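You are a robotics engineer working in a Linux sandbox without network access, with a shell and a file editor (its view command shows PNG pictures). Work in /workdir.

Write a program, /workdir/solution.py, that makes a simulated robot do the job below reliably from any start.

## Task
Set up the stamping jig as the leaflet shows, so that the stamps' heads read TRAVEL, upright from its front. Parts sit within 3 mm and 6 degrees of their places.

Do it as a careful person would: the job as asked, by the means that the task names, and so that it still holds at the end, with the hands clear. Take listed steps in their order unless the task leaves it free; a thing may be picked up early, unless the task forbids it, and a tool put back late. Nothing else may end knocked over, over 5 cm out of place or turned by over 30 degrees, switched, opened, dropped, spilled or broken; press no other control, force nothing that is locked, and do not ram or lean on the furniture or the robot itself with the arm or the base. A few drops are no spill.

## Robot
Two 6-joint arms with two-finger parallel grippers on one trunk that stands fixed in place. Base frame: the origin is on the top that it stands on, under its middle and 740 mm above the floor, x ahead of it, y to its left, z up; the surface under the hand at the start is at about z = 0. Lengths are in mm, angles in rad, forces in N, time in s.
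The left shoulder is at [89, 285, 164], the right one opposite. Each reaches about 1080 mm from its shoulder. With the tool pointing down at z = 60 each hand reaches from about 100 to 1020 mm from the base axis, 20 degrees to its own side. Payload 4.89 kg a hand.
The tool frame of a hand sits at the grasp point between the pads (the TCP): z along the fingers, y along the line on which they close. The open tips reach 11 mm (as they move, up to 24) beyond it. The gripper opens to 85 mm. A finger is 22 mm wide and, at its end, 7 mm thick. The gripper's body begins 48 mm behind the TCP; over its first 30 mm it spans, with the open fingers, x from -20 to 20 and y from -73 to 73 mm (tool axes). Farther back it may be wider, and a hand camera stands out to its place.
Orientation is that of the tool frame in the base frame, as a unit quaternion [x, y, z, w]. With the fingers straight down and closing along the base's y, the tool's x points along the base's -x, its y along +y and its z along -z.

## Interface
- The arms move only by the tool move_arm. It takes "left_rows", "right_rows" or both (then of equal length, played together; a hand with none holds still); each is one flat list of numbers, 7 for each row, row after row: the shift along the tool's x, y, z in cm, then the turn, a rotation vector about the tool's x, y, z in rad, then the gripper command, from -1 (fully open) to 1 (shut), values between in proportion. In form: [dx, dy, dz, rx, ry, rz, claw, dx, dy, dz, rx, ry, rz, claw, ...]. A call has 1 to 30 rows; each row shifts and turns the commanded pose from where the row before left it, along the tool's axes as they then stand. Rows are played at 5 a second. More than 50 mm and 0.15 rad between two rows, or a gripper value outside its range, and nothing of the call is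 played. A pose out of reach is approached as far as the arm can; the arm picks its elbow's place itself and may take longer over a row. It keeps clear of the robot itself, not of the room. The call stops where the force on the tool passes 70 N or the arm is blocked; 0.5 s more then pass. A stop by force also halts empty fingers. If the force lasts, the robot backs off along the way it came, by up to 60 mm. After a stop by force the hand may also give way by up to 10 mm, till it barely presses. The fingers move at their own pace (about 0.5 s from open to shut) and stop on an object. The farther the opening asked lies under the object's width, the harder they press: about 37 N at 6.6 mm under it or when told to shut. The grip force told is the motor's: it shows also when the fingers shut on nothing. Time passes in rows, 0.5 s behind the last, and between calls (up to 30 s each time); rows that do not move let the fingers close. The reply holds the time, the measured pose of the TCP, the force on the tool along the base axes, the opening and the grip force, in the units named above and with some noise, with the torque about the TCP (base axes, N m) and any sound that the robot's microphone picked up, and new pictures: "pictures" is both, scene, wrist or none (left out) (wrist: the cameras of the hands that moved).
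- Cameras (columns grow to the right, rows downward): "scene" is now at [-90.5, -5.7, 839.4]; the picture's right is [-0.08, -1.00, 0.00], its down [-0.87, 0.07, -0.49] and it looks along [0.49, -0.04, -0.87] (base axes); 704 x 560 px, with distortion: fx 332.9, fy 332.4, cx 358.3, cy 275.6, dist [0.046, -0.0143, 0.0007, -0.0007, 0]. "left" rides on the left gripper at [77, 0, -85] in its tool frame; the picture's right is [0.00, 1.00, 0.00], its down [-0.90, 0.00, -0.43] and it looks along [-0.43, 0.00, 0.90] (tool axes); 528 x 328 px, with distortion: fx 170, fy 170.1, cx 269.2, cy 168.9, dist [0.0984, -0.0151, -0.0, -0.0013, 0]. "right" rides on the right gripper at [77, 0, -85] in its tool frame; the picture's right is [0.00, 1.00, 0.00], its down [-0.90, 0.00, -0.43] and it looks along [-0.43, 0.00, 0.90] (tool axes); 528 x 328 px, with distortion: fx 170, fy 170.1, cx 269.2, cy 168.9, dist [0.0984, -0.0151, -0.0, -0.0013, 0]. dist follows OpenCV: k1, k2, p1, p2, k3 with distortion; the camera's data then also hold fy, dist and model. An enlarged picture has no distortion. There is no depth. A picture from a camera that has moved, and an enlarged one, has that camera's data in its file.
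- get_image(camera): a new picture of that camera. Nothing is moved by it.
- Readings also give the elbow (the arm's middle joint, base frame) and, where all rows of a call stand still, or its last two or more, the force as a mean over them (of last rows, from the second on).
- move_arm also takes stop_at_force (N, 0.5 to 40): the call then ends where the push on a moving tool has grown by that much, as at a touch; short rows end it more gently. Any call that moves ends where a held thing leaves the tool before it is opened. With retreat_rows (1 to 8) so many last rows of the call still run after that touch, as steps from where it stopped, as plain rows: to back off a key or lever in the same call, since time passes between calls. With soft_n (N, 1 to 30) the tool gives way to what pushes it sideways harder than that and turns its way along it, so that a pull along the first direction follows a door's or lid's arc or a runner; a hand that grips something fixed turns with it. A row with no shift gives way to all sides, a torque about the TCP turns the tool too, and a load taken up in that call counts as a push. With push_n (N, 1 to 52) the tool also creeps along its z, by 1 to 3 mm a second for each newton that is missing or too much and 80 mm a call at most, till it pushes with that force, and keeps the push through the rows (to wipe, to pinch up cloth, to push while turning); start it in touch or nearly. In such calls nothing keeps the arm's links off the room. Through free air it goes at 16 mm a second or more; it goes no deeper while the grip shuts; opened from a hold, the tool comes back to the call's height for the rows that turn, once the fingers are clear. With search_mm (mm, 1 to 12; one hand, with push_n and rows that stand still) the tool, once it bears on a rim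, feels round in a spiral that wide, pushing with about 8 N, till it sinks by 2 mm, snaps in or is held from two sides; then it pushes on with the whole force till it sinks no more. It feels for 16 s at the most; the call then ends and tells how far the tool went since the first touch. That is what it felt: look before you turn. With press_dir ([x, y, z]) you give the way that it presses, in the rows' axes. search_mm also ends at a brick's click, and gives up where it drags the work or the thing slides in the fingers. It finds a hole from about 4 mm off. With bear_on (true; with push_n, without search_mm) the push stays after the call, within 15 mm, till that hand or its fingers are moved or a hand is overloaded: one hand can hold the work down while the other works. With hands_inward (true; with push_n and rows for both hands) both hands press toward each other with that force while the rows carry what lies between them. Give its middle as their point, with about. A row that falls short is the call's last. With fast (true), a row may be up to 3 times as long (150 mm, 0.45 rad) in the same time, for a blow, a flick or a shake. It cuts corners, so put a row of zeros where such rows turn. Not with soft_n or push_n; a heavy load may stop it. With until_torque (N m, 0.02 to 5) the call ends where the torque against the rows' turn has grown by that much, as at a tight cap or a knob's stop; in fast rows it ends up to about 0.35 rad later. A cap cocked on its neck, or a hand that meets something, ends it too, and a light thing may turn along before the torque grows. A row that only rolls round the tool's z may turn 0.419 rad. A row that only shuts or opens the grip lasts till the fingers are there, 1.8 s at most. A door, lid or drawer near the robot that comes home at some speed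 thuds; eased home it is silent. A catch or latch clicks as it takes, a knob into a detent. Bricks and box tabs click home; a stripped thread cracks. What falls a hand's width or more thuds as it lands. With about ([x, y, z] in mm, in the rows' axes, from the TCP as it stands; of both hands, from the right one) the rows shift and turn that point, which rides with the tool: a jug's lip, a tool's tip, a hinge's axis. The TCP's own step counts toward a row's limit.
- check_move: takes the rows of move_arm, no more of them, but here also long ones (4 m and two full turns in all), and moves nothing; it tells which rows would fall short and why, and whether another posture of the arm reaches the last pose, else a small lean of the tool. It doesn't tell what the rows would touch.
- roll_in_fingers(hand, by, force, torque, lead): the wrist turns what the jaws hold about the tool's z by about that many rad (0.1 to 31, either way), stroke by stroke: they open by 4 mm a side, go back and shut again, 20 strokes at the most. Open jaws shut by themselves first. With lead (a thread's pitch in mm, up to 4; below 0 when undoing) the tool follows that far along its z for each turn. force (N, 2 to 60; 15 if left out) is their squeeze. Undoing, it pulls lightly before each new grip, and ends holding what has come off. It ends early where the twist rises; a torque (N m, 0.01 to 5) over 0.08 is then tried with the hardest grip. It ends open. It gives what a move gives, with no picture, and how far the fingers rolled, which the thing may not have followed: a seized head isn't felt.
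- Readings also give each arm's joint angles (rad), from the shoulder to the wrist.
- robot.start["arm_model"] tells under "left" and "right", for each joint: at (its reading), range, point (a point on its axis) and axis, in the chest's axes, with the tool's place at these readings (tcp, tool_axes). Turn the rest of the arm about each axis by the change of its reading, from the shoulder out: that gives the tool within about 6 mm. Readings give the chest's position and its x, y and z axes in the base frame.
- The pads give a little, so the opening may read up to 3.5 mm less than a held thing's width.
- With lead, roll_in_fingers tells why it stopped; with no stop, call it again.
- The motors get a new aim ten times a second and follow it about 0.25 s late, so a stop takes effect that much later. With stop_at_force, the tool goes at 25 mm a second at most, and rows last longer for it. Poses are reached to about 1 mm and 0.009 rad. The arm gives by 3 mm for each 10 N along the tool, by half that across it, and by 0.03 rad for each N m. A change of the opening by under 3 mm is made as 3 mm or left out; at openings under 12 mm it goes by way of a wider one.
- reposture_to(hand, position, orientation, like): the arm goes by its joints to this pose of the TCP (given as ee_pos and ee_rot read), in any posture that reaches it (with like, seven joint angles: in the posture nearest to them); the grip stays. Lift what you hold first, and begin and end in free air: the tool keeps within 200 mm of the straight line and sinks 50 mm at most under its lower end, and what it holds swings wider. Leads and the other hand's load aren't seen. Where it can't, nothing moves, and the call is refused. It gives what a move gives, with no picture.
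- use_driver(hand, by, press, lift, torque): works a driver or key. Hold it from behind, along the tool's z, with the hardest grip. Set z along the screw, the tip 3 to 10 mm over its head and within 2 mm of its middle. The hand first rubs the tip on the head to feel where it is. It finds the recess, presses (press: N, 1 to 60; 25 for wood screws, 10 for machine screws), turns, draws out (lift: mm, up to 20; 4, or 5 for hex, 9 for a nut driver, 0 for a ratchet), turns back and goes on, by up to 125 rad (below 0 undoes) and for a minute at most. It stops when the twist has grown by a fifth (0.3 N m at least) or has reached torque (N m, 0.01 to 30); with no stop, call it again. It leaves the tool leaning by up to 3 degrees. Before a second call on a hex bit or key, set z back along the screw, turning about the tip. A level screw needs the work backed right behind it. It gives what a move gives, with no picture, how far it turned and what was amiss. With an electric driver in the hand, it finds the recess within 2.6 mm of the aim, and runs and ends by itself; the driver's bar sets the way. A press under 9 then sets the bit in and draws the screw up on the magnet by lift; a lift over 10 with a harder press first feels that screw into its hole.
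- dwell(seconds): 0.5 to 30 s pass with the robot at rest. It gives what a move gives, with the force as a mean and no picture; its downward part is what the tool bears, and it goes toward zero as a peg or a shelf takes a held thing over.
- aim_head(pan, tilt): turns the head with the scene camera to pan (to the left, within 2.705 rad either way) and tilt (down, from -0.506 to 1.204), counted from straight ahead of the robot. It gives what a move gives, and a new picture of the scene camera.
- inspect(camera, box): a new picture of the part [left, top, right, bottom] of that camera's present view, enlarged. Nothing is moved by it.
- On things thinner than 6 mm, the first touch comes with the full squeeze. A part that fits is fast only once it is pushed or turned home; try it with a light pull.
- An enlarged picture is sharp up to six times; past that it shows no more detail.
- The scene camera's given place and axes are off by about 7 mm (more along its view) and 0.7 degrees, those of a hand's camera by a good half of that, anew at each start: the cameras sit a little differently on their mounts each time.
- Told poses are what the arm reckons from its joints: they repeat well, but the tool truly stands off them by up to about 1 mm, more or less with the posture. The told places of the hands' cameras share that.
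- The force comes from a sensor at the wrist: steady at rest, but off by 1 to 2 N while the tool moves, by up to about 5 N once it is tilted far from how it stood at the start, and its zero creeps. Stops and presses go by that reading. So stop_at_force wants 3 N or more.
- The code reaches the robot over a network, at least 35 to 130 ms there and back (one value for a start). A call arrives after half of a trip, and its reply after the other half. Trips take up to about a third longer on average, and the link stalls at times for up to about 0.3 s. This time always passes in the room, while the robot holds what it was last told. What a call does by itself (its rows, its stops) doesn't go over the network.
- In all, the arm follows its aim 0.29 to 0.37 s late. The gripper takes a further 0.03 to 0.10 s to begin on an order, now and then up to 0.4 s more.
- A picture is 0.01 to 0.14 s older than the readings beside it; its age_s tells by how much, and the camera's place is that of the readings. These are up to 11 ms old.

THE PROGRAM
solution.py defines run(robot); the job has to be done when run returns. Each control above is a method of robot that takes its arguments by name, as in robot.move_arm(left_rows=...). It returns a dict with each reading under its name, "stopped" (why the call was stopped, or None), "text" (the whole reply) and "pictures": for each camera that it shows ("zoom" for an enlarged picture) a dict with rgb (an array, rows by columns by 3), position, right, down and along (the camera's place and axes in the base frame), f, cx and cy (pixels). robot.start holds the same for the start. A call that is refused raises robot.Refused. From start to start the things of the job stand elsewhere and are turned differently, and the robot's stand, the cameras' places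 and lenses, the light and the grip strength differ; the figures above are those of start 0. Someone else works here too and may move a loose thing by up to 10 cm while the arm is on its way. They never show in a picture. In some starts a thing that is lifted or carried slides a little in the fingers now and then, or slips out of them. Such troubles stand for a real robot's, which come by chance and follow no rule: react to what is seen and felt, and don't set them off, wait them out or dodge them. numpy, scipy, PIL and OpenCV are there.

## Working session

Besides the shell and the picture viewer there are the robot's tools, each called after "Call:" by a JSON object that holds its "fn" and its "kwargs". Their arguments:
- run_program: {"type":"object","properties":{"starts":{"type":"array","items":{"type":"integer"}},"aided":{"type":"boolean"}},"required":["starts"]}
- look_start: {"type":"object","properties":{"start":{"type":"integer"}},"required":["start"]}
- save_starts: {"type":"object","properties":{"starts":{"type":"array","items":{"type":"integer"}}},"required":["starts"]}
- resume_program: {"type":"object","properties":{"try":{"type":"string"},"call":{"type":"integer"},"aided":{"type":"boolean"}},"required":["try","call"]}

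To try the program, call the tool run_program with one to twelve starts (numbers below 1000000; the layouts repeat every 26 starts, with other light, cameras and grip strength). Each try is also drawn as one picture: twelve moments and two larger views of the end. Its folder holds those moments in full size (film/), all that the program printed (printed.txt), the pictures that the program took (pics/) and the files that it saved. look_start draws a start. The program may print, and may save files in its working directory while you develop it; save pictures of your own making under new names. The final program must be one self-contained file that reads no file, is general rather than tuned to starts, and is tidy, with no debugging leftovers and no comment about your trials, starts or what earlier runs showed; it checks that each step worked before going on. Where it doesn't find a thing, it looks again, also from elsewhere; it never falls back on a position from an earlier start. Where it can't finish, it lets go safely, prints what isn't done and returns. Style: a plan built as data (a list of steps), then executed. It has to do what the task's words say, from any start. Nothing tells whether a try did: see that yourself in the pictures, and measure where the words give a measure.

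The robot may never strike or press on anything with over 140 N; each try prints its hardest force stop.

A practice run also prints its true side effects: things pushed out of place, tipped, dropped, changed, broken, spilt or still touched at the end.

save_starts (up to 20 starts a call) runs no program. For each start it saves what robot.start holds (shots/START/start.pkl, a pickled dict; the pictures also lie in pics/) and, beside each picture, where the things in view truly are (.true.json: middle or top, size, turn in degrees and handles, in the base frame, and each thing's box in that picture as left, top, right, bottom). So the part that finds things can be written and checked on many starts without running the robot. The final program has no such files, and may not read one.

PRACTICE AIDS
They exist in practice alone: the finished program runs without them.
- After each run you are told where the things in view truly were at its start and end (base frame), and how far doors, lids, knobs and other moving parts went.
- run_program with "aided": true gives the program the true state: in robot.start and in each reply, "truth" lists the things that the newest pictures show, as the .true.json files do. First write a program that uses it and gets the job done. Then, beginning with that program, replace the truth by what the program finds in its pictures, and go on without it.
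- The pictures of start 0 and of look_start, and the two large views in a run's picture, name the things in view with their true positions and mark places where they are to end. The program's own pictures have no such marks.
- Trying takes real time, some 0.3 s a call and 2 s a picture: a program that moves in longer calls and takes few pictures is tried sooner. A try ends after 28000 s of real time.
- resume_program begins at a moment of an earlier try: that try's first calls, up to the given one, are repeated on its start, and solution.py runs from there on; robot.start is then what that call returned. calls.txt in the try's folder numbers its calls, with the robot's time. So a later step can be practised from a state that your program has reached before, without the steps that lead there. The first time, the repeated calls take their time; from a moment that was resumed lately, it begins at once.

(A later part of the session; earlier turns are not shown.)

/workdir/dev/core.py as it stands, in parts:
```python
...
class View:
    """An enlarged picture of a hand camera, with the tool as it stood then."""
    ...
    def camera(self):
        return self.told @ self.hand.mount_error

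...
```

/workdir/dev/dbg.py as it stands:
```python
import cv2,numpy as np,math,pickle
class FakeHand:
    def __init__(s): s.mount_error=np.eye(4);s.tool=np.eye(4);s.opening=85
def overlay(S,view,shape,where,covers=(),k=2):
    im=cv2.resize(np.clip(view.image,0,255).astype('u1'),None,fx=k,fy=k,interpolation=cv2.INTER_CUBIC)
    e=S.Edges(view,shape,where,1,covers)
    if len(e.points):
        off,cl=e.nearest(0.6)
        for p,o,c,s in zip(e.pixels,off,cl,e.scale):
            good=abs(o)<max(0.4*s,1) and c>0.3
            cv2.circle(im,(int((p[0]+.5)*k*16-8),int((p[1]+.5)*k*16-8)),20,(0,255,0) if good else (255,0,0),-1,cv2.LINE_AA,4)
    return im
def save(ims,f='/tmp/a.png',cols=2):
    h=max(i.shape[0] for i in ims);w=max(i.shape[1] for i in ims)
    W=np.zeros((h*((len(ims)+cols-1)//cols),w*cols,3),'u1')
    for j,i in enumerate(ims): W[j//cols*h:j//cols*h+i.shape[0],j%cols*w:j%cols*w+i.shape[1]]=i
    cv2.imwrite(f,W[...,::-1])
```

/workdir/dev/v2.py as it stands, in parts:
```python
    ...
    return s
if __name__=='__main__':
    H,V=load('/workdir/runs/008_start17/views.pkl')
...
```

```bash
cd /workdir && cat runs/010_start2/printed.txt; sed -n 1,330p runs/010_start2/trace.txt | cut -c1-220
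```

```text
Trying again: the stamp V keeps sliding in the fingers.
Trying again: the stamp V keeps sliding in the fingers.
Trying again: the stamp V stopped 3 mm over its seat.
Trying again: the stamp V keeps sliding in the fingers.
Trying again: the stamp L stopped 29 mm over its seat.
The jig is set up and reads TRAVEL.
   2.8 set_opening (56.00) -> None 56.0
   6.0 set_opening (56.00) -> None 56.3
  14.9 > study_jig ()
  14.9   > locate (jig, None)
  17.6     sight (v0, jig, 290) -> ((0.72, [255.5 31.5 0.0 | 90.0 0.0 0.0]), (0.50, [403.5 213.2 0.0 | 93.0 0.0 0.0]), (0.50, [410.0 -49.5 0.0 | 90.0 0.0 0.0])) 
  22.8     sight (v1, jig, 190) -> ((0.65, [407.0 -9.0 0.0 | 90.0 0.0 0.0]), (0.64, [406.2 49.9 0.0 | 93.0 0.0 0.0]), (0.63, [257.0 33.0 0.0 | 90.0 0.0 0.0])) 
  26.1     sight (v2, jig, 190) -> ((0.59, [260.0 -10.5 0.0 | 90.0 0.0 0.0]), (0.42, [561.5 -4.5 0.0 | 90.0 0.0 0.0]), (0.41, [557.8 -54.5 0.0 | 87.0 0.0 0.0])) 
  29.5     sight (v3, jig, 190) -> ((0.61, [404.2 -39.1 0.0 | 87.0 0.0 0.0]), (0.60, [254.3 29.6 0.0 | 96.0 0.0 0.0]), (0.36, [405.7 53.1 0.0 | 96.0 0.0 0.0])) 
  33.5     sight (v4, jig, 190) -> ((0.47, [411.0 216.2 0.0 | 90.0 0.0 0.0]), (0.43, [403.8 147.9 0.0 | 81.0 0.0 0.0]), (0.41, [562.5 226.7 0.0 | 90.0 0.0 0.0])) 
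  33.5     settle_on ((v5, v6), jig) -> Fit[413.4 206.1 -1.5 | 91.4 0.1 -0.2] s=0.33 n=341 
  37.7     sight (v7, jig, 190) -> ((0.48, [525.5 -100.5 0.0 | 0.0 0.0 0.0]), (0.48, [489.5 -46.5 0.0 | 90.0 0.0 0.0]), (0.47, [561.6 -42.6 0.0 | 96.0 0.0 0.0])) 
  49.4     sight (v8, jig, 290) -> ((0.61, [255.5 30.0 0.0 | 90.0 0.0 0.0]), (0.59, [418.2 48.0 0.0 | 102.0 0.0 0.0]), (0.51, [432.2 219.9 0.0 | 18.0 0.0 0.0])) 
  54.5     sight (v9, jig, 190) -> ((0.65, [407.0 82.1 0.0 | 102.0 0.0 0.0]), (0.63, [258.5 28.5 0.0 | 90.0 0.0 0.0]), (0.39, [414.6 -6.1 0.0 | 96.0 0.0 0.0])) 
  57.9     sight (v10, jig, 190) -> ((0.73, [260.0 38.6 0.0 | 90.0 0.0 0.0]), (0.45, [401.7 136.6 0.0 | 105.0 0.0 0.0]), (0.42, [565.8 160.9 0.0 | 87.0 0.0 0.0])) 
  61.3     sight (v11, jig, 190) -> ((0.67, [406.0 96.4 0.0 | 105.0 0.0 0.0]), (0.63, [258.5 29.6 0.0 | 90.0 0.0 0.0]), (0.44, [421.7 5.0 0.0 | 99.0 0.0 0.0])) 
  64.6     sight (v12, jig, 190) -> ((0.47, [404.2 108.0 0.0 | 99.0 0.0 0.0]), (0.47, [259.2 31.5 0.0 | 90.0 0.0 0.0]), (0.39, [456.9 162.0 0.0 | 12.0 0.0 0.0])) 
  67.6     sight (v13, jig, 190) -> ((0.55, [260.2 75.0 0.0 | 90.0 0.0 0.0]), (0.43, [397.3 151.2 0.0 | 105.0 0.0 0.0]), (0.41, [563.2 178.5 0.0 | 90.0 0.0 0.0])) 
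  70.9     sight (v14, jig, 190) -> ((0.58, [417.7 62.5 0.0 | 102.0 0.0 0.0]), (0.55, [399.6 136.1 0.0 | 108.0 0.0 0.0]), (0.47, [254.4 34.9 0.0 | 84.0 0.0 0.0])) 
  76.5     sight (v15, jig, 190) -> ((0.46, [418.4 161.8 0.0 | 102.0 0.0 0.0]), (0.45, [462.6 237.7 0.0 | 18.0 0.0 0.0]), (0.41, [426.5 106.1 0.0 | 108.0 0.0 0.0])) 
  81.2     sight (v16, jig, 190) -> ((0.48, [415.3 172.0 0.0 | 99.0 0.0 0.0]), (0.45, [262.1 80.2 0.0 | 84.0 0.0 0.0]), (0.45, [419.5 113.8 0.0 | 93.0 0.0 0.0])) 
  81.2     settle_on ((v17, v18), jig) -> Fit[418.2 175.0 -0.2 | 102.6 -1.1 0.4] s=0.32 n=335 
  87.6     sight (v19, jig, 290) -> ((0.38, [500.2 -459.6 0.0 | 9.0 0.0 0.0]), (0.32, [493.5 -141.4 0.0 | 171.0 0.0 0.0]), (0.29, [418.3 -127.7 0.0 | 162.0 0.0 0.0])) 
  91.7     sight (v20, jig, 190) -> ((0.50, [456.6 -32.7 0.0 | 102.0 0.0 0.0]), (0.47, [561.2 -68.8 0.0 | 72.0 0.0 0.0]), (0.40, [520.8 12.2 0.0 | 171.0 0.0 0.0])) 
  96.1     sight (v21, jig, 190) -> ((0.42, [586.4 54.4 0.0 | 120.0 0.0 0.0]), (0.38, [562.9 99.5 0.0 | 168.0 0.0 0.0]), (0.34, [425.0 24.2 0.0 | 93.0 0.0 0.0])) 
  98.2     STOPPED stopped in row 6 (right hand): the force on the tool passed its limit at 70 N (the readings are from after the stop); the commanded pose is now the measured one [499.3, 4.5, 145.7] [-4.1, -3.6, 2.5] 54
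 102.3     sight (v22, jig, 190) -> ((0.72, [472.8 -34.4 0.0 | 87.0 0.0 0.0]), (0.25, [472.2 20.5 0.0 | 144.0 0.0 0.0]), (0.24, [481.5 -125.6 0.0 | 96.0 0.0 0.0])) 
 106.9     sight (v23, jig, 190) -> ((0.40, [612.1 25.5 0.0 | 111.0 0.0 0.0]), (0.36, [474.5 -38.8 0.0 | 93.0 0.0 0.0]), (0.36, [561.3 -46.4 0.0 | 90.0 0.0 0.0])) 
 108.9     STOPPED stopped in row 5 (right hand): the force on the tool passed its limit at 70 N (the readings are from after the stop); the commanded pose is now the measured one [489.8, -14.7, 140.5] [-3.1, -0.1, 3.0] 
 113.4     sight (v24, jig, 290) -> ((0.79, [257.0 30.0 0.0 | 90.0 0.0 0.0]), (0.47, [478.6 110.3 0.0 | 87.0 0.0 0.0]), (0.47, [593.0 117.0 0.0 | 90.0 0.0 0.0])) 
 118.5     sight (v25, jig, 190) -> ((0.80, [257.0 31.5 0.0 | 90.0 0.0 0.0]), (0.27, [260.4 -63.0 0.0 | 93.0 0.0 0.0]), (0.24, [197.2 -33.2 0.0 | 3.0 0.0 0.0])) 
 118.5     settle_on ((v26, v27), jig) -> Fit[258.7 28.9 -2.0 | 89.9 0.8 -0.2] s=0.96 n=346 
 118.5   locate  -> ([258.7 28.9 -2.0 | 89.9 0.8 -0.2], (v26, v27)) 
 124.1   settle_on ((v28, v29), jig) -> Fit[259.4 29.8 -3.4 | 89.8 -0.0 -0.9] s=0.92 n=358 
 129.1   settle_on ((v30, v31), jig) -> Fit[258.5 29.7 -3.5 | 89.9 0.2 0.2] s=0.98 n=373 
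 134.0   settle_on ((v32, v33), jig) -> Fit[258.4 30.7 -3.0 | 89.9 -0.1 0.2] s=0.99 n=357 
 139.0   settle_on ((v34, v35), jig) -> Fit[259.4 31.3 -3.6 | 89.9 -0.2 0.1] s=0.99 n=381 
 139.0     refine ((v28, v29, v30, v31, v32, v33, v34, v35)) -> Fit[259.0 30.2 -0.0 | 89.8 -0.0 -0.0] s=0.91 n=1463 
 139.0   learn_mount (((v28, v29), (v30, v31), (v32, v33), (v34, v35)), (Fit[259.4 29.8 -3.4 | 89.8 -0.0 -0.9] s=0.92 n=358, Fit[258.5 29.7 -3.5 | 89.9 0.2 0.2] s=0.98 n=373, Fit[258.4 30.7 -3.0 | 89.9 -0.1 0.2] s=0.99 n
 139.0   refine ((v28, v29)) -> Fit[259.0 30.2 -0.0 | 89.9 -0.0 -0.0] s=0.76 n=356 
 139.0   refine ((v30, v31)) -> Fit[259.0 30.2 -0.0 | 89.9 -0.0 0.0] s=0.97 n=369 
 139.0   refine ((v32, v33)) -> Fit[259.0 30.2 0.0 | 89.8 -0.0 -0.0] s=0.99 n=355 
 139.0   refine ((v34, v35)) -> Fit[259.0 30.3 -0.0 | 89.8 -0.0 -0.0] s=0.96 n=381 
 139.0   redness (v28, -1) -> -0.53 
 139.0   redness (v29, -1) -> -0.61 
 139.0   redness (v30, -1) -> None 
 139.0   redness (v31, -1) -> None 
 139.0   redness (v32, -1) -> None 
 139.0   redness (v33, -1) -> None 
 139.0   redness (v34, -1) -> None 
 139.0   redness (v35, -1) -> None 
 139.0   redness (v28, 1) -> None 
 139.0   redness (v29, 1) -> None 
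 139.0   redness (v30, 1) -> None 
 139.0   redness (v31, 1) -> None 
 139.0   redness (v32, 1) -> 1.55 
 139.0   redness (v33, 1) -> 1.56 
 139.0   redness (v34, 1) -> None 
 139.0   redness (v35, 1) -> None 
 139.0 > install (brass tag)
 139.0   > pick (brass tag)
 139.0     > locate (brass tag, None)
 144.6       sight (v36, brass tag, 290) -> ((0.60, [224.7 -211.4 19.0 | 81.0 0.0 0.0]), (0.26, [233.5 -146.0 19.0 | 81.0 0.0 0.0]), (0.20, [211.1 -262.3 19.0 | 66.0 0.0 0.0])) 
 149.7       sight (v37, brass tag, 190) -> ((0.58, [222.9 -212.7 19.0 | 81.0 0.0 0.0]), (0.27, [257.9 -269.9 19.0 | 81.0 0.0 0.0]), (0.22, [225.5 -161.6 19.0 | 96.0 0.0 0.0])) 
 149.7       settle_on ((v38, v39), brass tag) -> Fit[222.3 -211.1 17.7 | 81.7 -0.0 -1.3] s=0.97 n=226 
 149.7     locate  -> ([222.3 -211.1 17.7 | 81.7 -0.0 -1.3], (v38, v39)) 
 149.7     > choose_grasp (brass tag, [222.3 -211.1 17.7 | 81.7 -0.0 -1.3])
 149.7     choose_grasp  -> (0, 0) 
 153.2     refine ((v38, v39, v40, v41)) -> Fit[222.6 -210.9 17.4 | 81.7 -0.4 0.1] s=0.93 n=438 
 153.2     refine ((v40, v41)) -> Fit[222.6 -210.8 17.4 | 81.7 -0.4 0.1] s=0.98 n=213 
 154.7     set_opening (31.00) -> None 31.1
 158.7     line_up () -> None [-0.3  0.  -0.5  1.5  1.3  4.7]
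 161.2     sink (16.50, 2.00, 6) -> False [223.3 -210.9 37.4 | 81.4 0.1 -0.1] F=[0.6 0.1 0.3]
 162.5     set_opening (0) -> None 19.9
 163.6   > put (brass tag)
 168.9       refine ((v42, v43)) -> Fit[223.1 29.9 75.2 | 89.7 0.4 0.2] s=1.00 n=125 
 168.9     measure_grip () -> 1.71 [-0.2 -0.1 -18.8 | 0.1 0.2 -0.0]
 168.9     > measure_jig ()
 168.9       refine ((v44, v45)) -> Fit[259.4 30.1 0.0 | -90.3 0.0 0.0] s=0.93 n=212 
 168.9     measure_jig  -> True 
 173.1     line_up () -> None [-0.2  0.1 -0.5  4.2  2.9  0.2]
 173.1       refine ((v46, v47)) -> Fit[258.6 30.1 34.5 | 89.7 0.4 -0.1] s=0.98 n=124 
 173.1     measure_grip () -> 0.69 [-0.4 -0.2 -18.4 | 0.1 0.4 -0.0]
 175.8     sink (8.92, 1.00, 7) -> False [259.6 30.3 43.8 | 89.6 -0.0 -0.2] F=[ 0.6 -0.3 -0.3]
 175.8     sink (-1.88, 2.00, 9) -> False [259.6 30.3 43.8 | 89.6 -0.0 -0.2] F=[ 0.6 -0.3 -0.3]
 177.1     sink (2.62, 1.00, 6) -> False [259.3 30.4 43.4 | 89.6 -0.1 -0.2] F=[ 0.3 -1.3  3.3]
 177.1     > let_go ()
 178.4       set_opening (29.90) -> None 29.7
 182.3       set_opening (56.00) -> None 56.3
 182.3   > is_seated (brass tag)
 182.3     refine ((v48, v49)) -> Fit[258.6 30.0 26.0 | -90.5 -0.8 0.1] s=0.96 n=254 
 182.3   is_seated  -> True 
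 182.3 > install (stamp guide)
 182.3   > pick (stamp guide)
 182.3     > locate (stamp guide, None)
 187.7       sight (v50, stamp guide, 290) -> ((0.71, [294.3 -222.5 10.0 | 81.0 0.0 0.0]), (0.27, [306.2 -128.6 10.0 | 84.0 0.0 0.0]), (0.26, [282.0 -316.1 10.0 | 84.0 0.0 0.0])) 
 192.5       sight (v51, stamp guide, 190) -> ((0.75, [296.0 -221.2 10.0 | 81.0 0.0 0.0]), (0.26, [282.7 -314.8 10.0 | 81.0 0.0 0.0])) 
 192.5       settle_on ((v52, v53), stamp guide) -> Fit[296.1 -222.0 9.6 | 81.7 0.1 -0.8] s=0.95 n=343 
 192.5     locate  -> ([296.1 -222.0 9.6 | 81.7 0.1 -0.8], (v52, v53)) 
 192.5     > choose_grasp (stamp guide, [296.1 -222.0 9.6 | 81.7 0.1 -0.8])
 192.5     choose_grasp  -> (0, 0) 
 195.8     refine ((v52, v53, v54, v55)) -> Fit[296.2 -221.6 9.3 | 81.7 -0.1 -0.3] s=0.91 n=654 
 195.8     refine ((v54, v55)) -> Fit[296.4 -221.4 9.3 | 81.7 -0.1 -0.3] s=0.98 n=309 
 197.4     set_opening (39.00) -> None 39.5
 199.4     line_up () -> None [ 0.1  0.4 -0.8  4.3  1.1  2.5]
 201.5     sink (25.00, 4.00, 6) -> False [296.0 -222.2 37.4 | 81.6 0.2 0.1] F=[ 0.5  0.1 -0.2]
 202.8     set_opening (0) -> None 28.0
 203.9   > put (stamp guide)
 209.4       refine ((v56, v57)) -> Fit[223.0 30.9 77.9 | 89.9 -0.1 0.4] s=0.94 n=248 
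 209.4     measure_grip () -> 0.63 [0.6 -0.2 -27.9 | 0.1 -0.3 0.0]
 209.4     > measure_jig ()
 209.4       refine ((v58, v59)) -> Fit[259.8 30.0 0.0 | -90.4 0.0 0.0] s=0.93 n=94 
 209.4     measure_jig  -> True 
 213.2     line_up () -> None [-0.   0.2  0.6  2.8  2.3  2.3]
 213.2       refine ((v60, v61)) -> Fit[259.0 30.1 65.2 | 89.5 0.1 -0.1] s=0.98 n=248 
 213.2     measure_grip () -> 0.14 [0.6 -0.2 -27.9 | 0.1 -0.4 0.0]
 215.7     sink (7.42, 1.00, 7) -> False [259.9 29.2 86.3 | 89.5 0.7 -0.2] F=[ 1.9  0.4 -0.9]
 218.6     sink (21.42, 2.00, 9) -> False [260.2 29.1 65.6 | 89.4 0.5 -0.2] F=[ 0.8  0.  -1.8]
 220.5     sink (5.22, 1.00, 6) -> False [260.0 29.2 61.7 | 89.5 0.2 -0.2] F=[2.9 0.8 1.7]
 220.5     > let_go ()
 222.2       set_opening (38.00) -> None 37.5
 226.1       set_opening (56.00) -> None 56.8
 226.1   > is_seated (stamp guide)
 226.1     refine ((v62, v63)) -> Fit[259.2 29.8 33.3 | -90.4 0.2 0.0] s=0.95 n=308 
 226.1   is_seated  -> True 
 226.1 > install (stamp T)
 226.1   > pick (stamp T)
 226.1     > find_stamp (stamp T)
 231.1       sight (v64, stamp rack, 290) -> ((0.85, [258.5 250.5 0.0 | 90.0 0.0 0.0]), (0.42, [224.0 486.0 0.0 | 0.0 0.0 0.0]), (0.29, [258.5 331.5 0.0 | 90.0 0.0 0.0])) 
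 234.4       sight (v65, stamp rack, 190) -> ((0.85, [258.5 250.5 0.0 | 90.0 0.0 0.0]), (0.30, [260.0 330.0 0.0 | 90.0 0.0 0.0]), (0.29, [260.0 171.0 0.0 | 90.0 0.0 0.0])) 
 234.4       read_stamps (v66, 90, 70) -> {R:[289.1 269.0 4.0 | 179.6 -0.0 0.0], A:[229.1 231.2 4.0 | -0.3 -0.0 -0.0], V:[289.0 231.1 4.0 | -90.5 -0.0 -0.0], L:[289.2 307.0 4.0 | -90.1 -0.0 -0.0], K:[229.2 269.2 4.0 | -9
 234.4     find_stamp  -> [288.9 193.1 4.0 | -90.2 0.0 -0.0] 
 234.4     > choose_grasp (stamp T, [288.9 193.1 4.0 | -90.2 0.0 -0.0])
 234.4     choose_grasp  -> (4, 3.14) 
 239.8     refine ((v67)) -> Fit[288.9 193.5 3.8 | -90.2 -0.1 -0.0] s=1.00 n=44 
 241.2     set_opening (23.00) -> None 22.7
 247.2     line_up () -> None [ 0.4  0.2  0.3 -0.5 -1.4  4.6]
 249.5     sink (30.00, 4.00, 6) -> False [288.2 189.6 77.6 | 89.5 0.1 0.1] F=[ 0.3  0.  -0.1]
 250.8     set_opening (0) -> None 12.0
 252.3   > put (stamp T)
 256.1       refine ((v68)) -> Fit[260.0 71.8 108.1 | -90.4 -0.6 0.3] s=0.95 n=95 
 256.1     measure_grip () -> 1.46 [2.6 -0.6 -73.3 | -179.9 -0.6 0.5]
 256.1     > measure_jig ()
 256.1       refine ((v69, v70)) -> Fit[259.2 29.4 0.0 | -90.4 0.0 0.0] s=0.77 n=268 
 256.1     measure_jig  -> True 
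 259.7     line_up () -> None [-0.1 -0.   0.2 -1.7 -1.   0.4]
 259.7       refine ((v71)) -> Fit[258.8 72.4 57.7 | -90.5 0.0 -0.0] s=0.90 n=96 
 259.7     measure_grip () -> 0.22 [2.4 -0.6 -73.3 | -180.0 -0.8 0.6]
 262.2     sink (7.87, 1.00, 7) -> False [259.9 68.6 122.6 | 89.5 -0.7 0.6] F=[ 0.4  0.  -0.3]
 265.1     sink (20.07, 2.00, 9) -> False [259.4 68.2 103.7 | 89.5 -0.8 0.3] F=[ 1.2 -0.4 -0.5]
 267.0     sink (5.67, 1.00, 6) -> False [259.6 68.9 99.8 | 89.5 -0.6 0.5] F=[ 0.  -1.4  4.7]
 267.0     > let_go ()
 268.7       set_opening (22.00) -> None 22.1
 272.4       set_opening (56.00) -> None 56.0
 272.4   > is_seated (stamp T)
 272.4     read_stamps (v72, 12, 12) -> {T:[258.5 73.7 26.3 | -90.2 -0.0 0.0]} 
 272.4   is_seated  -> True 
 272.4 > install (stamp R)
 272.4   > pick (stamp R)
 272.4     > choose_grasp (stamp R, [289.1 269.0 4.0 | 179.6 -0.0 0.0])
 272.4     choose_grasp  -> (4, 3.14) 
 277.3     refine ((v73)) -> Fit[289.1 268.9 3.8 | 179.5 -0.1 -0.0] s=1.00 n=44 
 278.7     set_opening (23.00) -> None 23.2
 280.7     line_up () -> None [ 0.3 -0.4  0.3  0.   0.1 -1.4]
 283.0     sink (30.00, 4.00, 6) -> False [285.1 269.3 77.5 | -0.5 0.2 -0.0] F=[ 0.2 -0.1  0.1]
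 284.3     set_opening (0) -> None 12.0
 285.8   > put (stamp R)
 291.0       refine ((v74)) -> Fit[257.9 55.0 108.5 | -90.5 -1.0 0.3] s=0.86 n=98 
 291.0     measure_grip () -> 1.53 [3.2 -0.2 -73.0 | -180.0 -0.9 0.2]
 291.0     > measure_jig ()
 291.0       refine ((v75, v76)) -> Fit[258.3 30.1 0.0 | -90.1 0.0 0.0] s=0.82 n=252 
 291.0     measure_jig  -> True 
 296.7     line_up () -> None [ 0.1  0.   0.   1.7 -1.9  5.4]
 296.7       refine ((v77)) -> Fit[257.3 54.6 57.6 | -90.5 -1.0 -0.0] s=0.89 n=98 
 296.7     measure_grip () -> 1.06 [2.2 -0.4 -73.2 | -180.0 -1.9 0.3]
 299.1     sink (7.69, 1.00, 7) -> False [259.2 51.1 122.9 | 89.5 -0.8 0.3] F=[ 0.4 -0.4 -0.5]
 302.0     sink (20.39, 2.00, 9) -> False [259.1 50.9 102.5 | 89.5 -0.6 0.0] F=[ 4.2 -1.8  0.8]
 303.7     sink (4.49, 1.00, 6) -> False [259.2 50.8 99.6 | 89.5 -0.7 0.1] F=[ 1.4 -1.3  4.8]
 303.7     > let_go ()
 305.4       set_opening (22.00) -> None 22.1
 309.3       set_opening (56.00) -> None 56.0
 309.3   > is_seated (stamp R)
 309.3     read_stamps (v78, 12, 12) -> {R:[258.5 56.7 26.3 | -90.3 0.0 0.0]} 
 309.3   is_seated  -> True 
 309.3 > install (stamp A)
 309.3   > pick (stamp A)
 309.3     > choose_grasp (stamp A, [229.1 231.2 4.0 | -0.3 -0.0 -0.0])
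 309.3     choose_grasp  -> (4, 0) 
 314.3     refine ((v79)) -> Fit[228.8 231.1 3.8 | -0.5 0.1 0.0] s=1.00 n=44 
 315.7     set_opening (23.00) -> None 23.2
 319.7     line_up () -> None [-0.3  0.1  1.   2.  -2.   0.1]
 322.0     sink (30.00, 4.00, 6) -> False [233.0 230.4 77.2 | -0.5 0.2 -0.1] F=[ 0.4 -0.4  0.5]
 323.3     set_opening (0) -> None 12.0
 324.8   > put (stamp A)
 330.2       refine ((v80)) -> Fit[257.4 39.0 107.4 | -90.3 0.7 0.4] s=0.94 n=89 
 330.2     measure_grip () -> 1.02 [-4.4 0.2 -72.9 | -0.1 0.7 0.4]
 330.2     > measure_jig ()
 330.2       refine ((v81, v82)) -> Fit[258.7 31.0 0.0 | -90.2 0.0 0.0] s=0.95 n=140 
 330.2     measure_jig  -> True 
 335.8     line_up () -> None [-0.6 -0.2  0.8  3.3 -5.1  1.4]
 335.8       refine ((v83)) -> Fit[258.2 39.9 57.6 | -90.3 0.2 -0.2] s=0.87 n=87 
 335.8     measure_grip () -> 1.14 [-5.4 0.3 -72.4 | -0.1 1.1 0.5]
 338.2     sink (7.70, 1.00, 7) -> False [259.6 36.1 122.3 | -90.2 -0.9 -0.6] F=[ 0.7 -0.1 -0.6]
 341.1     sink (20.50, 2.00, 9) -> False [259.9 36.4 102.0 | -90.2 -0.9 -0.7] F=[ 0.5 -0.2 -0.1]
 342.9     sink (4.70, 1.00, 6) -> False [259.6 36.3 99.6 | -90.2 -0.7 -0.4] F=[ 1.5 -0.7  5.5]
 342.9     > let_go ()
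 344.6       set_opening (22.00) -> None 22.1
 348.1       set_opening (56.00) -> None 56.0
 348.1   > is_seated (stamp A)
 348.1     read_stamps (v84, 12, 12) -> {A:[258.7 38.5 26.3 | -90.1 0.0 0.0]} 
 348.1   is_seated  -> True 
 348.1 > install (stamp V)
 348.1   > pick (stamp V)
 348.1     > choose_grasp (stamp V, [289.0 231.1 4.0 | -90.5 -0.0 -0.0])
 348.1     choose_grasp  -> (4, 0) 
 351.6     refine ((v85)) -> Fit[288.6 230.5 3.8 | -90.4 0.1 -0.0] s=1.00 n=44 
 353.0     set_opening (23.00) -> None 23.2
 359.0     line_up () -> None [-0.4 -0.1  1.   3.5 -1.3  4.4]
 361.3     sink (30.00, 4.00, 6) -> False [289.0 226.5 76.6 | -90.6 -0.1 -0.1] F=[ 0.2 -0.6  0. ]
 362.6     set_opening (0) -> None 12.0
 364.1   > put (stamp V)
 368.7       refine ((v86)) -> Fit[257.6 23.2 108.2 | -90.1 0.5 0.1] s=0.93 n=89 
 368.7     measure_grip () -> 1.55 [-5.5 0.0 -72.6 | -0.0 1.1 0.3]
 368.7     > measure_jig ()
 368.7       refine ((v87, v88)) -> Fit[258.6 30.5 0.0 | -90.2 0.0 0.0] s=0.91 n=126 
 368.7     measure_jig  -> True 
 372.4     line_up () -> None [ 0.  -0.5 -0.4  1.3 -0.9  0.6]
 372.4       refine ((v89)) -> Fit[258.1 23.1 59.2 | -90.2 0.3 0.1] s=0.75 n=87 
 372.4       refine ((v89)) -> Fit[258.3 26.9 61.3 | -90.1 2.1 0.4] s=0.76 n=107 
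 372.4       refine ((v89)) -> Fit[258.2 26.9 61.1 | -90.1 2.1 0.3] s=0.77 n=106 
 372.4       refine ((v89)) -> Fit[258.0 19.6 58.1 | -90.1 -1.7 -0.0] s=0.73 n=86 
 372.4       refine ((v89)) -> Fit[258.4 29.2 62.9 | -90.1 8.6 0.5] s=0.75 n=96 
 372.4       refine ((v89)) -> Fit[258.2 15.9 71.3 | -90.2 -14.1 0.8] s=0.73 n=110 
 372.4     measure_grip () -> 5.97 [-10.6 0.4 -69.7 | -0.0 3.4 0.7]
 374.6     line_up () -> None [ 0.1 -0.2 -0.3  0.3 -4.7 -2. ]
 374.6       refine ((v90)) -> Fit[258.0 21.1 57.7 | -90.1 -0.4 -0.2] s=0.73 n=99 
 374.6       refine ((v90)) -> Fit[257.7 13.7 54.8 | -90.1 -4.0 -0.6] s=0.69 n=84 
 374.6       refine ((v90)) -> Fit[258.2 38.3 68.3 | -90.1 6.0 0.3] s=0.62 n=117 
 374.6       refine ((v90)) -> Fit[257.7 13.9 55.0 | -90.0 -4.1 -0.6] s=0.71 n=85 
 374.6       refine ((v90)) -> Fit[258.1 35.9 57.4 | -90.4 15.7 -0.3] s=0.74 n=100 
 374.6       refine ((v90)) -> Fit[257.9 14.0 68.1 | -89.9 -12.0 0.0] s=0.77 n=111 
 374.6     measure_grip () -> 13.66 [-2.1 0.4 -60.3 | -0.1 -8.5 1.2]
 385.0     line_up () -> None [-0.6 -0.5 -0.8 -2.3 -1.1  5.2]
 385.0       refine ((v91)) -> Fit[258.4 21.3 58.5 | -90.5 -1.3 -0.1] s=0.65 n=111 
 385.0       refine ((v91)) -> Fit[258.4 18.2 45.2 | -90.4 1.8 -0.5] s=0.75 n=83 
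 385.0       refine ((v91)) -> Fit[258.1 30.7 53.1 | -90.3 8.6 -0.6] s=0.77 n=110 
 385.0       refine ((v91)) -> Fit[258.6 17.2 62.2 | -90.5 -6.0 0.1] s=0.84 n=104 
 385.0       refine ((v91)) -> Fit[258.1 30.7 53.0 | -90.4 8.7 -0.6] s=0.76 n=110 
 385.0       refine ((v91)) -> Fit[258.2 13.3 56.0 | -90.1 -15.1 -0.3] s=0.66 n=104 
 385.0     measure_grip () -> 6.55 [2.3 0.5 -56.0 | -0.3 -14.6 1.6]
 395.2     line_up () -> None [-0.5  0.  -0.4 -1.5  1.4  6.1]
 395.2       refine ((v92)) -> Fit[258.5 19.4 57.7 | -90.6 -2.6 0.1] s=0.83 n=100 
 395.2     measure_grip () -> 2.09 [4.3 0.8 -55.8 | -0.6 -17.3 1.8]
 395.2   ! put the stamp V keeps sliding in the fingers
 395.2   > back_off ()
 398.1   > put (stamp V)
 400.7       refine ((v93)) -> Fit[256.9 22.0 107.6 | -89.8 -0.6 -0.5] s=0.69 n=101 
 400.7       refine ((v93)) -> Fit[257.4 29.9 98.7 | -89.6 7.9 -0.2] s=0.74 n=109 
 400.7       refine ((v93)) -> Fit[257.1 30.7 95.7 | -89.7 9.8 -0.5] s=0.78 n=96 
 400.7       refine ((v93)) -> Fit[256.9 23.5 106.2 | -89.6 1.0 -0.5] s=0.64 n=102 
 400.7       refine ((v93)) -> Fit[257.0 30.7 95.5 | -89.9 9.8 -0.6] s=0.76 n=96 
 400.7       refine ((v93)) -> Fit[257.0 19.9 106.3 | -89.3 -3.7 -0.4] s=0.66 n=94 
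 400.7     measure_grip () -> 14.75 [0.1 1.3 -69.0 | -0.4 -7.6 1.6]
 400.7     > measure_jig ()
 400.7       refine ((v94, v95)) -> Fit[258.7 30.9 -0.0 | -90.2 0.0 0.0] s=0.85 n=117 
 400.7     measure_jig  -> True 
 412.7     line_up () -> None [ 0.  -0.8  0.6  6.2 -1.   2.5]
 412.7       refine ((v96)) -> Fit[257.8 22.0 56.5 | -90.2 -0.2 -0.2] s=0.69 n=96 
 412.7       refine ((v96)) -> Fit[258.1 24.9 58.2 | -90.1 1.3 0.1] s=0.73 n=109 
 412.7       refine ((v96)) -> Fit[258.1 31.7 62.7 | -90.2 4.8 0.2] s=0.75 n=114 
 412.7       refine ((v96)) -> Fit[257.5 19.8 55.8 | -90.0 -1.7 -0.4] s=0.75 n=89 
 412.7       refine ((v96)) -> Fit[258.2 33.8 61.4 | -90.4 16.2 0.1] s=0.75 n=92 
 412.7       refine ((v96)) -> Fit[257.0 16.1 61.6 | -89.7 -7.8 -0.7] s=0.90 n=101 
 412.7     measure_grip () -> 8.15 [5.4 0.4 -63.6 | -0.1 -15.0 1.0]
 421.1     line_up () -> None [-0.1 -0.3  0.7 -0.3 -1.5  2.1]
 421.1       refine ((v97)) -> Fit[258.1 23.8 51.2 | -90.3 3.6 -0.3] s=0.79 n=85 
 421.1       refine ((v97)) -> Fit[257.6 19.0 54.4 | -90.2 -1.9 -0.7] s=0.96 n=93 
 421.1       refine ((v97)) -> Fit[258.1 29.0 53.6 | -90.3 7.1 -0.3] s=0.74 n=102 
 421.1       refine ((v97)) -> Fit[257.6 19.1 54.8 | -90.2 -2.0 -0.7] s=0.96 n=96 
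 421.1       refine ((v97)) -> Fit[258.0 35.5 58.7 | -90.3 11.0 -0.3] s=0.75 n=111 
 421.1       refine ((v97)) -> Fit[257.6 19.4 56.0 | -90.0 -2.2 -0.6] s=0.94 n=97 
 421.1     measure_grip () -> 3.80 [8.8 0.0 -64.9 | -0.0 -16.9 0.5]
 427.3     line_up () -> None [ 0.5 -0.1  1.3  4.1  3.8 -0.1]
 427.3       refine ((v98)) -> Fit[257.4 21.7 62.4 | -90.2 -1.7 0.1] s=0.87 n=94 
 427.3     measure_grip () -> 6.45 [7.0 -0.2 -59.1 | -0.1 -18.4 0.6]
 429.4     line_up () -> None [-0.3 -0.2 -0.9  2.2 -2.3 -0.9]
 429.4       refine ((v99)) -> Fit[258.4 22.6 62.5 | -90.5 -0.9 0.4] s=0.73 n=98 
 429.4       refine ((v99)) -> Fit[258.0 21.1 54.5 | -90.1 -0.7 -0.2] s=0.85 n=92 
 429.4       refine ((v99)) -> Fit[257.6 31.8 52.8 | -90.1 9.1 -0.6] s=0.75 n=109 
 429.4       refine ((v99)) -> Fit[258.0 21.1 54.8 | -90.1 -0.8 -0.2] s=0.85 n=91 
 429.4       refine ((v99)) -> Fit[257.6 37.0 55.7 | -90.1 12.8 -0.6] s=0.80 n=101 
 429.4       refine ((v99)) -> Fit[258.1 21.5 64.7 | -90.0 -10.9 -0.6] s=0.72 n=46 
 429.4     measure_grip () -> 4.12 [9.0 0.1 -62.6 | -0.0 -18.9 0.6]
 429.4   ! put the stamp V keeps sliding in the fingers
 429.4   > back_off ()
 432.4   > put (stamp V)
 435.0       refine ((v100)) -> Fit[257.4 25.8 102.3 | -90.3 4.5 -0.8] s=1.00 n=86 
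 435.0     measure_grip () -> 6.94 [8.2 0.0 -69.0 | -0.1 -14.6 0.3]
 435.0     > measure_jig ()
 435.0       refine ((v101, v102)) -> Fit[258.5 30.9 -0.0 | -90.1 0.0 0.0] s=0.81 n=116 
 435.0     measure_jig  -> True 
 444.7     line_up () -> None [-0.4 -0.4 -0.3  0.3  2.8  3.4]
 444.7       refine ((v103)) -> Fit[258.0 22.8 57.9 | -90.5 0.6 0.1] s=0.74 n=86 
 444.7       refine ((v103)) -> Fit[257.9 19.9 57.8 | -90.5 -1.8 -0.0] s=1.00 n=85 
 444.7       refine ((v103)) -> Fit[258.2 29.7 62.2 | -90.3 4.8 0.4] s=0.68 n=110 
 444.7       refine ((v103)) -> Fit[257.9 19.8 57.6 | -90.5 -1.7 0.0] s=1.00 n=83 
 444.7       refine ((v103)) -> Fit[258.2 36.2 66.3 | -90.4 8.9 0.5] s=0.71 n=112 
 444.7       refine ((v103)) -> Fit[258.0 18.6 56.6 | -90.5 -2.4 0.0] s=0.80 n=93 
 444.7     measure_grip () -> 2.29 [10.4 -0.0 -68.7 | -0.2 -16.3 0.3]
 448.9     line_up () -> None [ 0.4  0.8  0.1 -3.4 -0.3 -2. ]
 448.9       refine ((v104)) -> Fit[257.1 21.4 58.6 | -90.2 -0.1 -0.3] s=1.00 n=86 
 448.9     measure_grip () -> 1.23 [10.1 -0.2 -67.6 | -0.5 -16.6 0.2]
 451.7     sink (9.04, 1.00, 7) -> False [258.8 12.4 117.9 | -89.9 16.5 -0.2] F=[ 1.6 -2.2 -0.7]
 454.6     sink (20.94, 2.00, 9) -> False [259.3 12.1 97.4 | -90.1 16.5 -0.1] F=[ 4.9 -3.6  0.6]
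 456.2       STOPPED stopped in row 5 (right hand): the force on the tool changed by as much as was asked; the commanded pose now lies on the row's line, as far along as the tool got [259.3, 12.1, 96.9] [1.1, -1.7, -0.2]
 456.2     sink (4.94, 1.00, 6) -> True [259.3 12.1 96.9 | -90.0 16.5 -0.1] F=[ 1.1 -1.7 -0.2]
 456.2   ! put the stamp V stopped 3 mm over its seat
 456.2   > back_off ()
 459.4   > put (stamp V)
 462.0       refine ((v105)) -> Fit[256.8 24.7 106.5 | -90.0 2.1 -0.4] s=1.00 n=86 
 462.0     measure_grip () -> 2.73 [8.2 0.1 -69.4 | -0.5 -14.4 0.4]
 462.0     > measure_jig ()
 462.0       refine ((v106, v107)) -> Fit[258.4 30.9 -0.0 | -90.2 0.0 0.0] s=0.89 n=123 
 462.0     measure_jig  -> True 
 469.6     line_up () -> None [ 0.5 -0.3  0.4  2.4  3.2 -1.8]
 469.6       refine ((v108)) -> Fit[257.7 22.7 57.7 | -90.1 0.5 0.3] s=0.78 n=89 
 469.6       refine ((v108)) -> Fit[257.2 19.0 56.8 | -90.1 -2.1 -0.1] s=1.00 n=84 
 469.6       refine ((v108)) -> Fit[257.7 23.9 58.0 | -90.1 1.4 0.4] s=0.80 n=88 
 469.6       refine ((v108)) -> Fit[257.2 19.1 57.3 | -90.1 -2.2 -0.1] s=1.00 n=84 
 469.6       refine ((v108)) -> Fit[258.3 35.6 66.2 | -90.0 8.4 1.2] s=0.69 n=113 
 469.6       refine ((v108)) -> Fit[257.1 16.8 52.3 | -89.9 -7.8 -0.3] s=0.71 n=96 
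```

```bash
cd /workdir && ls runs/010_start2 runs; nproc; free -g
```

```text
runs:
003_start3
004_start3
005_start3
006_start19
007_start2
008_start17
009_start17
010_start2

runs/010_start2:
calls.txt
film
film.png
pics
printed.txt
solution.py
trace.txt
views.pkl
2
               total        used        free      shared  buff/cache   available
Mem:               3           0           3           0           0           3
Swap:              0           0           0
```

```bash
cd /workdir && sed -n 330,460p runs/010_start2/trace.txt | cut -c1-200 | grep -v "  refine" ; cat > dev/lv.py <<'E'
import sys,pickle,cv2,numpy as np,math
sys.path.insert(0,'/workdir/dev')
import core as S
from dbg import *
def load(run):
    L=pickle.load(open(f'/workdir/runs/{run}/views.pkl','rb'))
    return L
def view(L,i):
    d=L[i]; h=FakeHand(); h.mount=d['mount'];h.mount_error=d['mount_error'].copy();h.tool=d['tool'];h.opening=d['opening'];h.side=d['side']
    p=dict(d['picture'],rgb=cv2.imdecode(d['picture']['rgb'],1))
    v=S.View(p,h); v.raw=p['rgb']; v.label=d['label']; return v
def tag(im,t):
    im=np.ascontiguousarray(im); cv2.putText(im,t,(5,18),0,0.6,(255,255,0),2); return im
if __name__=='__main__':
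    import glob
    run=glob.glob('/workdir/runs/%s*'%sys.argv[1])[0].split('/')[-1]
    L=load(run); cols=int(sys.argv[2])
    save([tag(view(L,int(i)).raw.copy(),i) for i in sys.argv[3:]],cols=cols)
E
python3 dev/lv.py 010 4 68 71 74 77 80 83 86 89 90 91 92 100
```

```text
 469.6     measure_grip () -> 2.77 [10.9 -0.2 -69.3 | -0.6 -16.4 0.3]
 475.8     line_up () -> None [-0.1  0.5  0.6 -4.5  1.3 -1.5]
 475.8     measure_grip () -> 3.01 [10.2 -0.2 -66.6 | -0.9 -17.2 0.4]
 479.9     line_up () -> None [ 0.  -0.4 -0.2  0.2 -0.6  3.8]
 479.9     measure_grip () -> 4.33 [13.0 -0.2 -69.8 | -0.8 -17.6 0.3]
 484.1     line_up () -> None [ 0.2  0.1  0.6 -3.7  3.6 -1.8]
 484.1     measure_grip () -> 2.09 [14.4 -0.7 -71.1 | -0.7 -17.9 -0.3]
 484.1   ! put the stamp V keeps sliding in the fingers
 484.1   > back_off ()
 487.0   > put (stamp V)
 489.6     measure_grip () -> 6.15 [8.6 -0.1 -69.9 | -0.8 -14.4 0.3]
 489.6     > measure_jig ()
 489.6     measure_jig  -> True 
 497.3     line_up () -> None [ 0.5  0.6 -0.4 -0.8 -1.   4.4]
 497.3     measure_grip () -> 1.38 [10.0 -0.2 -69.8 | -0.8 -15.4 0.2]
 499.9     sink (8.21, 1.00, 7) -> False [258.6 13.1 119.9 | -89.6 14.5 -0.1] F=[ 0.6 -1.5 -1.2]
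 502.8     sink (20.51, 2.00, 9) -> False [259.1 12.9 100.0 | -89.6 14.5 0.1] F=[ 3.5 -0.4  0.2]
 505.0       STOPPED stopped in row 6 (right hand): the force on the tool changed by as much as was asked; the commanded pose now lies on the row's line, as far along as the tool got [259.1, 13.0, 97.
 505.0     sink (5.11, 1.00, 6) -> True [259.1 13.0 97.1 | -89.6 14.6 0.2] F=[ 1.  -1.7  0.2]
 505.0     > let_go ()
 506.3       set_opening (22.00) -> None 22.1
 510.0       set_opening (56.00) -> None 56.0
 510.0   > is_seated (stamp V)
 510.0     read_stamps (v116, 12, 12) -> {V:[258.7 20.8 26.3 | -90.0 0.0 0.0]} 
 510.0   is_seated  -> True 
 510.0 > install (stamp E)
 510.0   > pick (stamp E)
 510.0     > choose_grasp (stamp E, [229.3 307.3 4.0 | -90.2 -0.0 0.0])
 510.0     choose_grasp  -> (4, 3.14) 
 518.9     set_opening (23.00) -> None 23.2
 520.9     line_up () -> None [-0.5  0.4  0.5 -0.6 -1.4 -2.7]
 523.2     sink (30.00, 4.00, 6) -> False [228.5 302.9 77.0 | 89.7 0.2 0.2] F=[ 1.  -0.5  0.5]
 524.5     set_opening (0) -> None 12.0
 526.0   > put (stamp E)
 531.5     measure_grip () -> 1.48 [3.2 -0.5 -73.5 | -179.9 -1.1 0.4]
 531.5     > measure_jig ()
 531.5     measure_jig  -> True 
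 539.1     line_up () -> None [ 0.4  0.7  0.2 -1.   4.5 -1.5]
 539.1     measure_grip () -> 1.51 [2.0 -0.6 -72.6 | -180.0 -1.5 0.5]
 549.2     line_up () -> None [ 0.4 -0.6  0.1  2.  -6.7  2.6]
 549.2     measure_grip () -> 0.61 [1.6 -0.5 -72.2 | 180.0 -1.5 0.4]
 551.8     sink (8.28, 1.00, 7) -> False [258.8 0.6 123.1 | 89.7 -1.1 0.8] F=[ 1.5 -1.6  0.2]
 554.7     sink (21.67, 2.00, 9) -> False [259.2 0.2 101.0 | 89.7 -1.1 0.3] F=[ 5.5 -2.4  0.7]
 556.5       STOPPED stopped in row 5 (right hand): the force on the tool changed by as much as was asked; the commanded pose now lies on the row's line, as far along as the tool got [259.3, 0.4, 99.2
 556.5     sink (4.07, 1.00, 6) -> True [259.3 0.4 99.2 | 89.8 -0.9 0.4] F=[ 2.9 -3.8  1.2]
 556.5     > let_go ()
 558.2       set_opening (22.00) -> None 22.1
 562.1       set_opening (56.00) -> None 56.0
 562.1   > is_seated (stamp E)
 562.1     read_stamps (v123, 12, 12) -> {E:[258.4 5.7 26.3 | -90.1 0.0 0.0]} 
 562.1   is_seated  -> True 
 562.1 > install (stamp L)
 562.1   > pick (stamp L)
 562.1     > choose_grasp (stamp L, [289.2 307.0 4.0 | -90.1 -0.0 -0.0])
 562.1     choose_grasp  -> (4, 3.14) 
 567.7     set_opening (23.00) -> None 23.2
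 575.7     line_up () -> None [ 0.   0.3 -0.7  0.7  0.1  1.9]
 578.0     sink (30.00, 4.00, 6) -> False [288.2 303.0 78.4 | 89.5 0.2 -0.0] F=[ 0.8 -0.5  0.2]
 579.3     set_opening (0) -> None 12.0
 580.8   > put (stamp L)
 586.2     measure_grip () -> 1.48 [3.0 -0.3 -74.4 | -179.9 -0.7 0.3]
 586.2     > measure_jig ()
 586.2     measure_jig  -> True 
 589.8     line_up () -> None [-0.4 -0.1  0.2 -3.9  0.7 -2.1]
 589.8     measure_grip () -> 2.20 [1.0 -0.5 -73.7 | -179.9 -1.8 0.5]
 600.0     line_up () -> None [ 0.1 -0.1  0.3 -0.1 -5.9  0.6]
 600.0     measure_grip () -> 1.31 [1.0 -0.5 -72.8 | -179.9 -1.1 0.2]
 602.1       STOPPED stopped in row 7 (right hand): the force on the tool changed by as much as was asked; the commanded pose now lies on the row's line, as far along as the tool got [259.0, -14.8, 12
 602.1     sink (8.60, 1.00, 7) -> True [259.0 -14.8 128.3 | 89.7 -1.9 0.7] F=[ 0.4 -0.6  0.8]
 602.1   ! put the stamp L stopped 29 mm over its seat
 602.1   > back_off ()
 605.0   > put (stamp L)
 607.5     measure_grip () -> 2.46 [2.9 -0.2 -74.3 | -179.9 -0.7 0.2]
 607.5     > measure_jig ()
 607.5     measure_jig  -> True 
 613.2     line_up () -> None [-0.4  0.1  0.2 -3.5 -0.3  1.7]
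 613.2     measure_grip () -> 1.84 [1.2 -0.5 -73.6 | -179.9 -1.5 0.4]
 619.3     line_up () -> None [-0.1 -0.1  0.  -1.6  4.1  1.6]
 619.3     measure_grip () -> 0.15 [1.4 -0.5 -73.5 | -180.0 -1.4 0.5]
 621.9     sink (8.02, 1.00, 7) -> False [258.5 -16.1 123.7 | 89.8 -1.2 0.2] F=[ 0.9 -4.   2.2]
 624.8     sink (20.90, 2.00, 9) -> False [259.1 -16.4 103.1 | 89.8 -1.3 0.2] F=[ 2.3 -3.6  1. ]
 626.7       STOPPED stopped in row 5 (right hand): the force on the tool changed by as much as was asked; the commanded pose now lies on the row's line, as far along as the tool got [259.2, -16.1, 10
 626.7     sink (4.80, 1.00, 6) -> True [259.2 -16.1 100.8 | 89.8 -1.1 0.1] F=[ 2.5 -3.4  1. ]
 626.7     > let_go ()
 628.0       set_opening (22.00) -> None 22.1
 631.7       set_opening (56.00) -> None 56.0
 631.7   > is_seated (stamp L)
 631.7     read_stamps (v135, 12, 12) -> {L:[258.3 -11.1 26.3 | -90.1 -0.0 0.0]} 
 631.7   is_seated  -> True 
 631.7 > check_word ()
 631.7   > find_jig_again ()
 631.7     > locate (jig, [258.7 30.5 -0.0 | -90.2 0.0 0.0])
 634.5       sight (v136, jig, 190) -> ((0.53, [254.4 27.3 0.0 | 93.0 0.0 0.0]), (0.29, [257.4 -22.6 0.0 | 105.0 0.0 0.0])) 
 634.5       settle_on ((v137, v138), jig) -> Fit[258.3 30.6 -0.0 | -90.1 -0.0 0.0] s=0.96 n=130 
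 634.5     locate  -> ([258.3 30.6 -0.0 | -90.1 -0.0 0.0], (v137, v138)) 
 639.7   > is_seated (stamp T)
 639.7     read_stamps (v139, 12, 12) -> {T:[258.7 73.4 26.3 | -90.2 -0.0 0.0]} 
 639.7   is_seated  -> True 
 639.7   > is_seated (stamp R)
 639.7     read_stamps (v140, 12, 12) -> {R:[258.7 56.3 26.3 | -90.2 -0.0 0.0]} 
 639.7   is_seated  -> True 
 639.7   > is_seated (stamp A)
 639.7     read_stamps (v141, 12, 12) -> {A:[258.6 39.3 26.3 | -90.2 -0.0 0.0]} 
 639.7   is_seated  -> True 
 639.7   > is_seated (stamp V)
```

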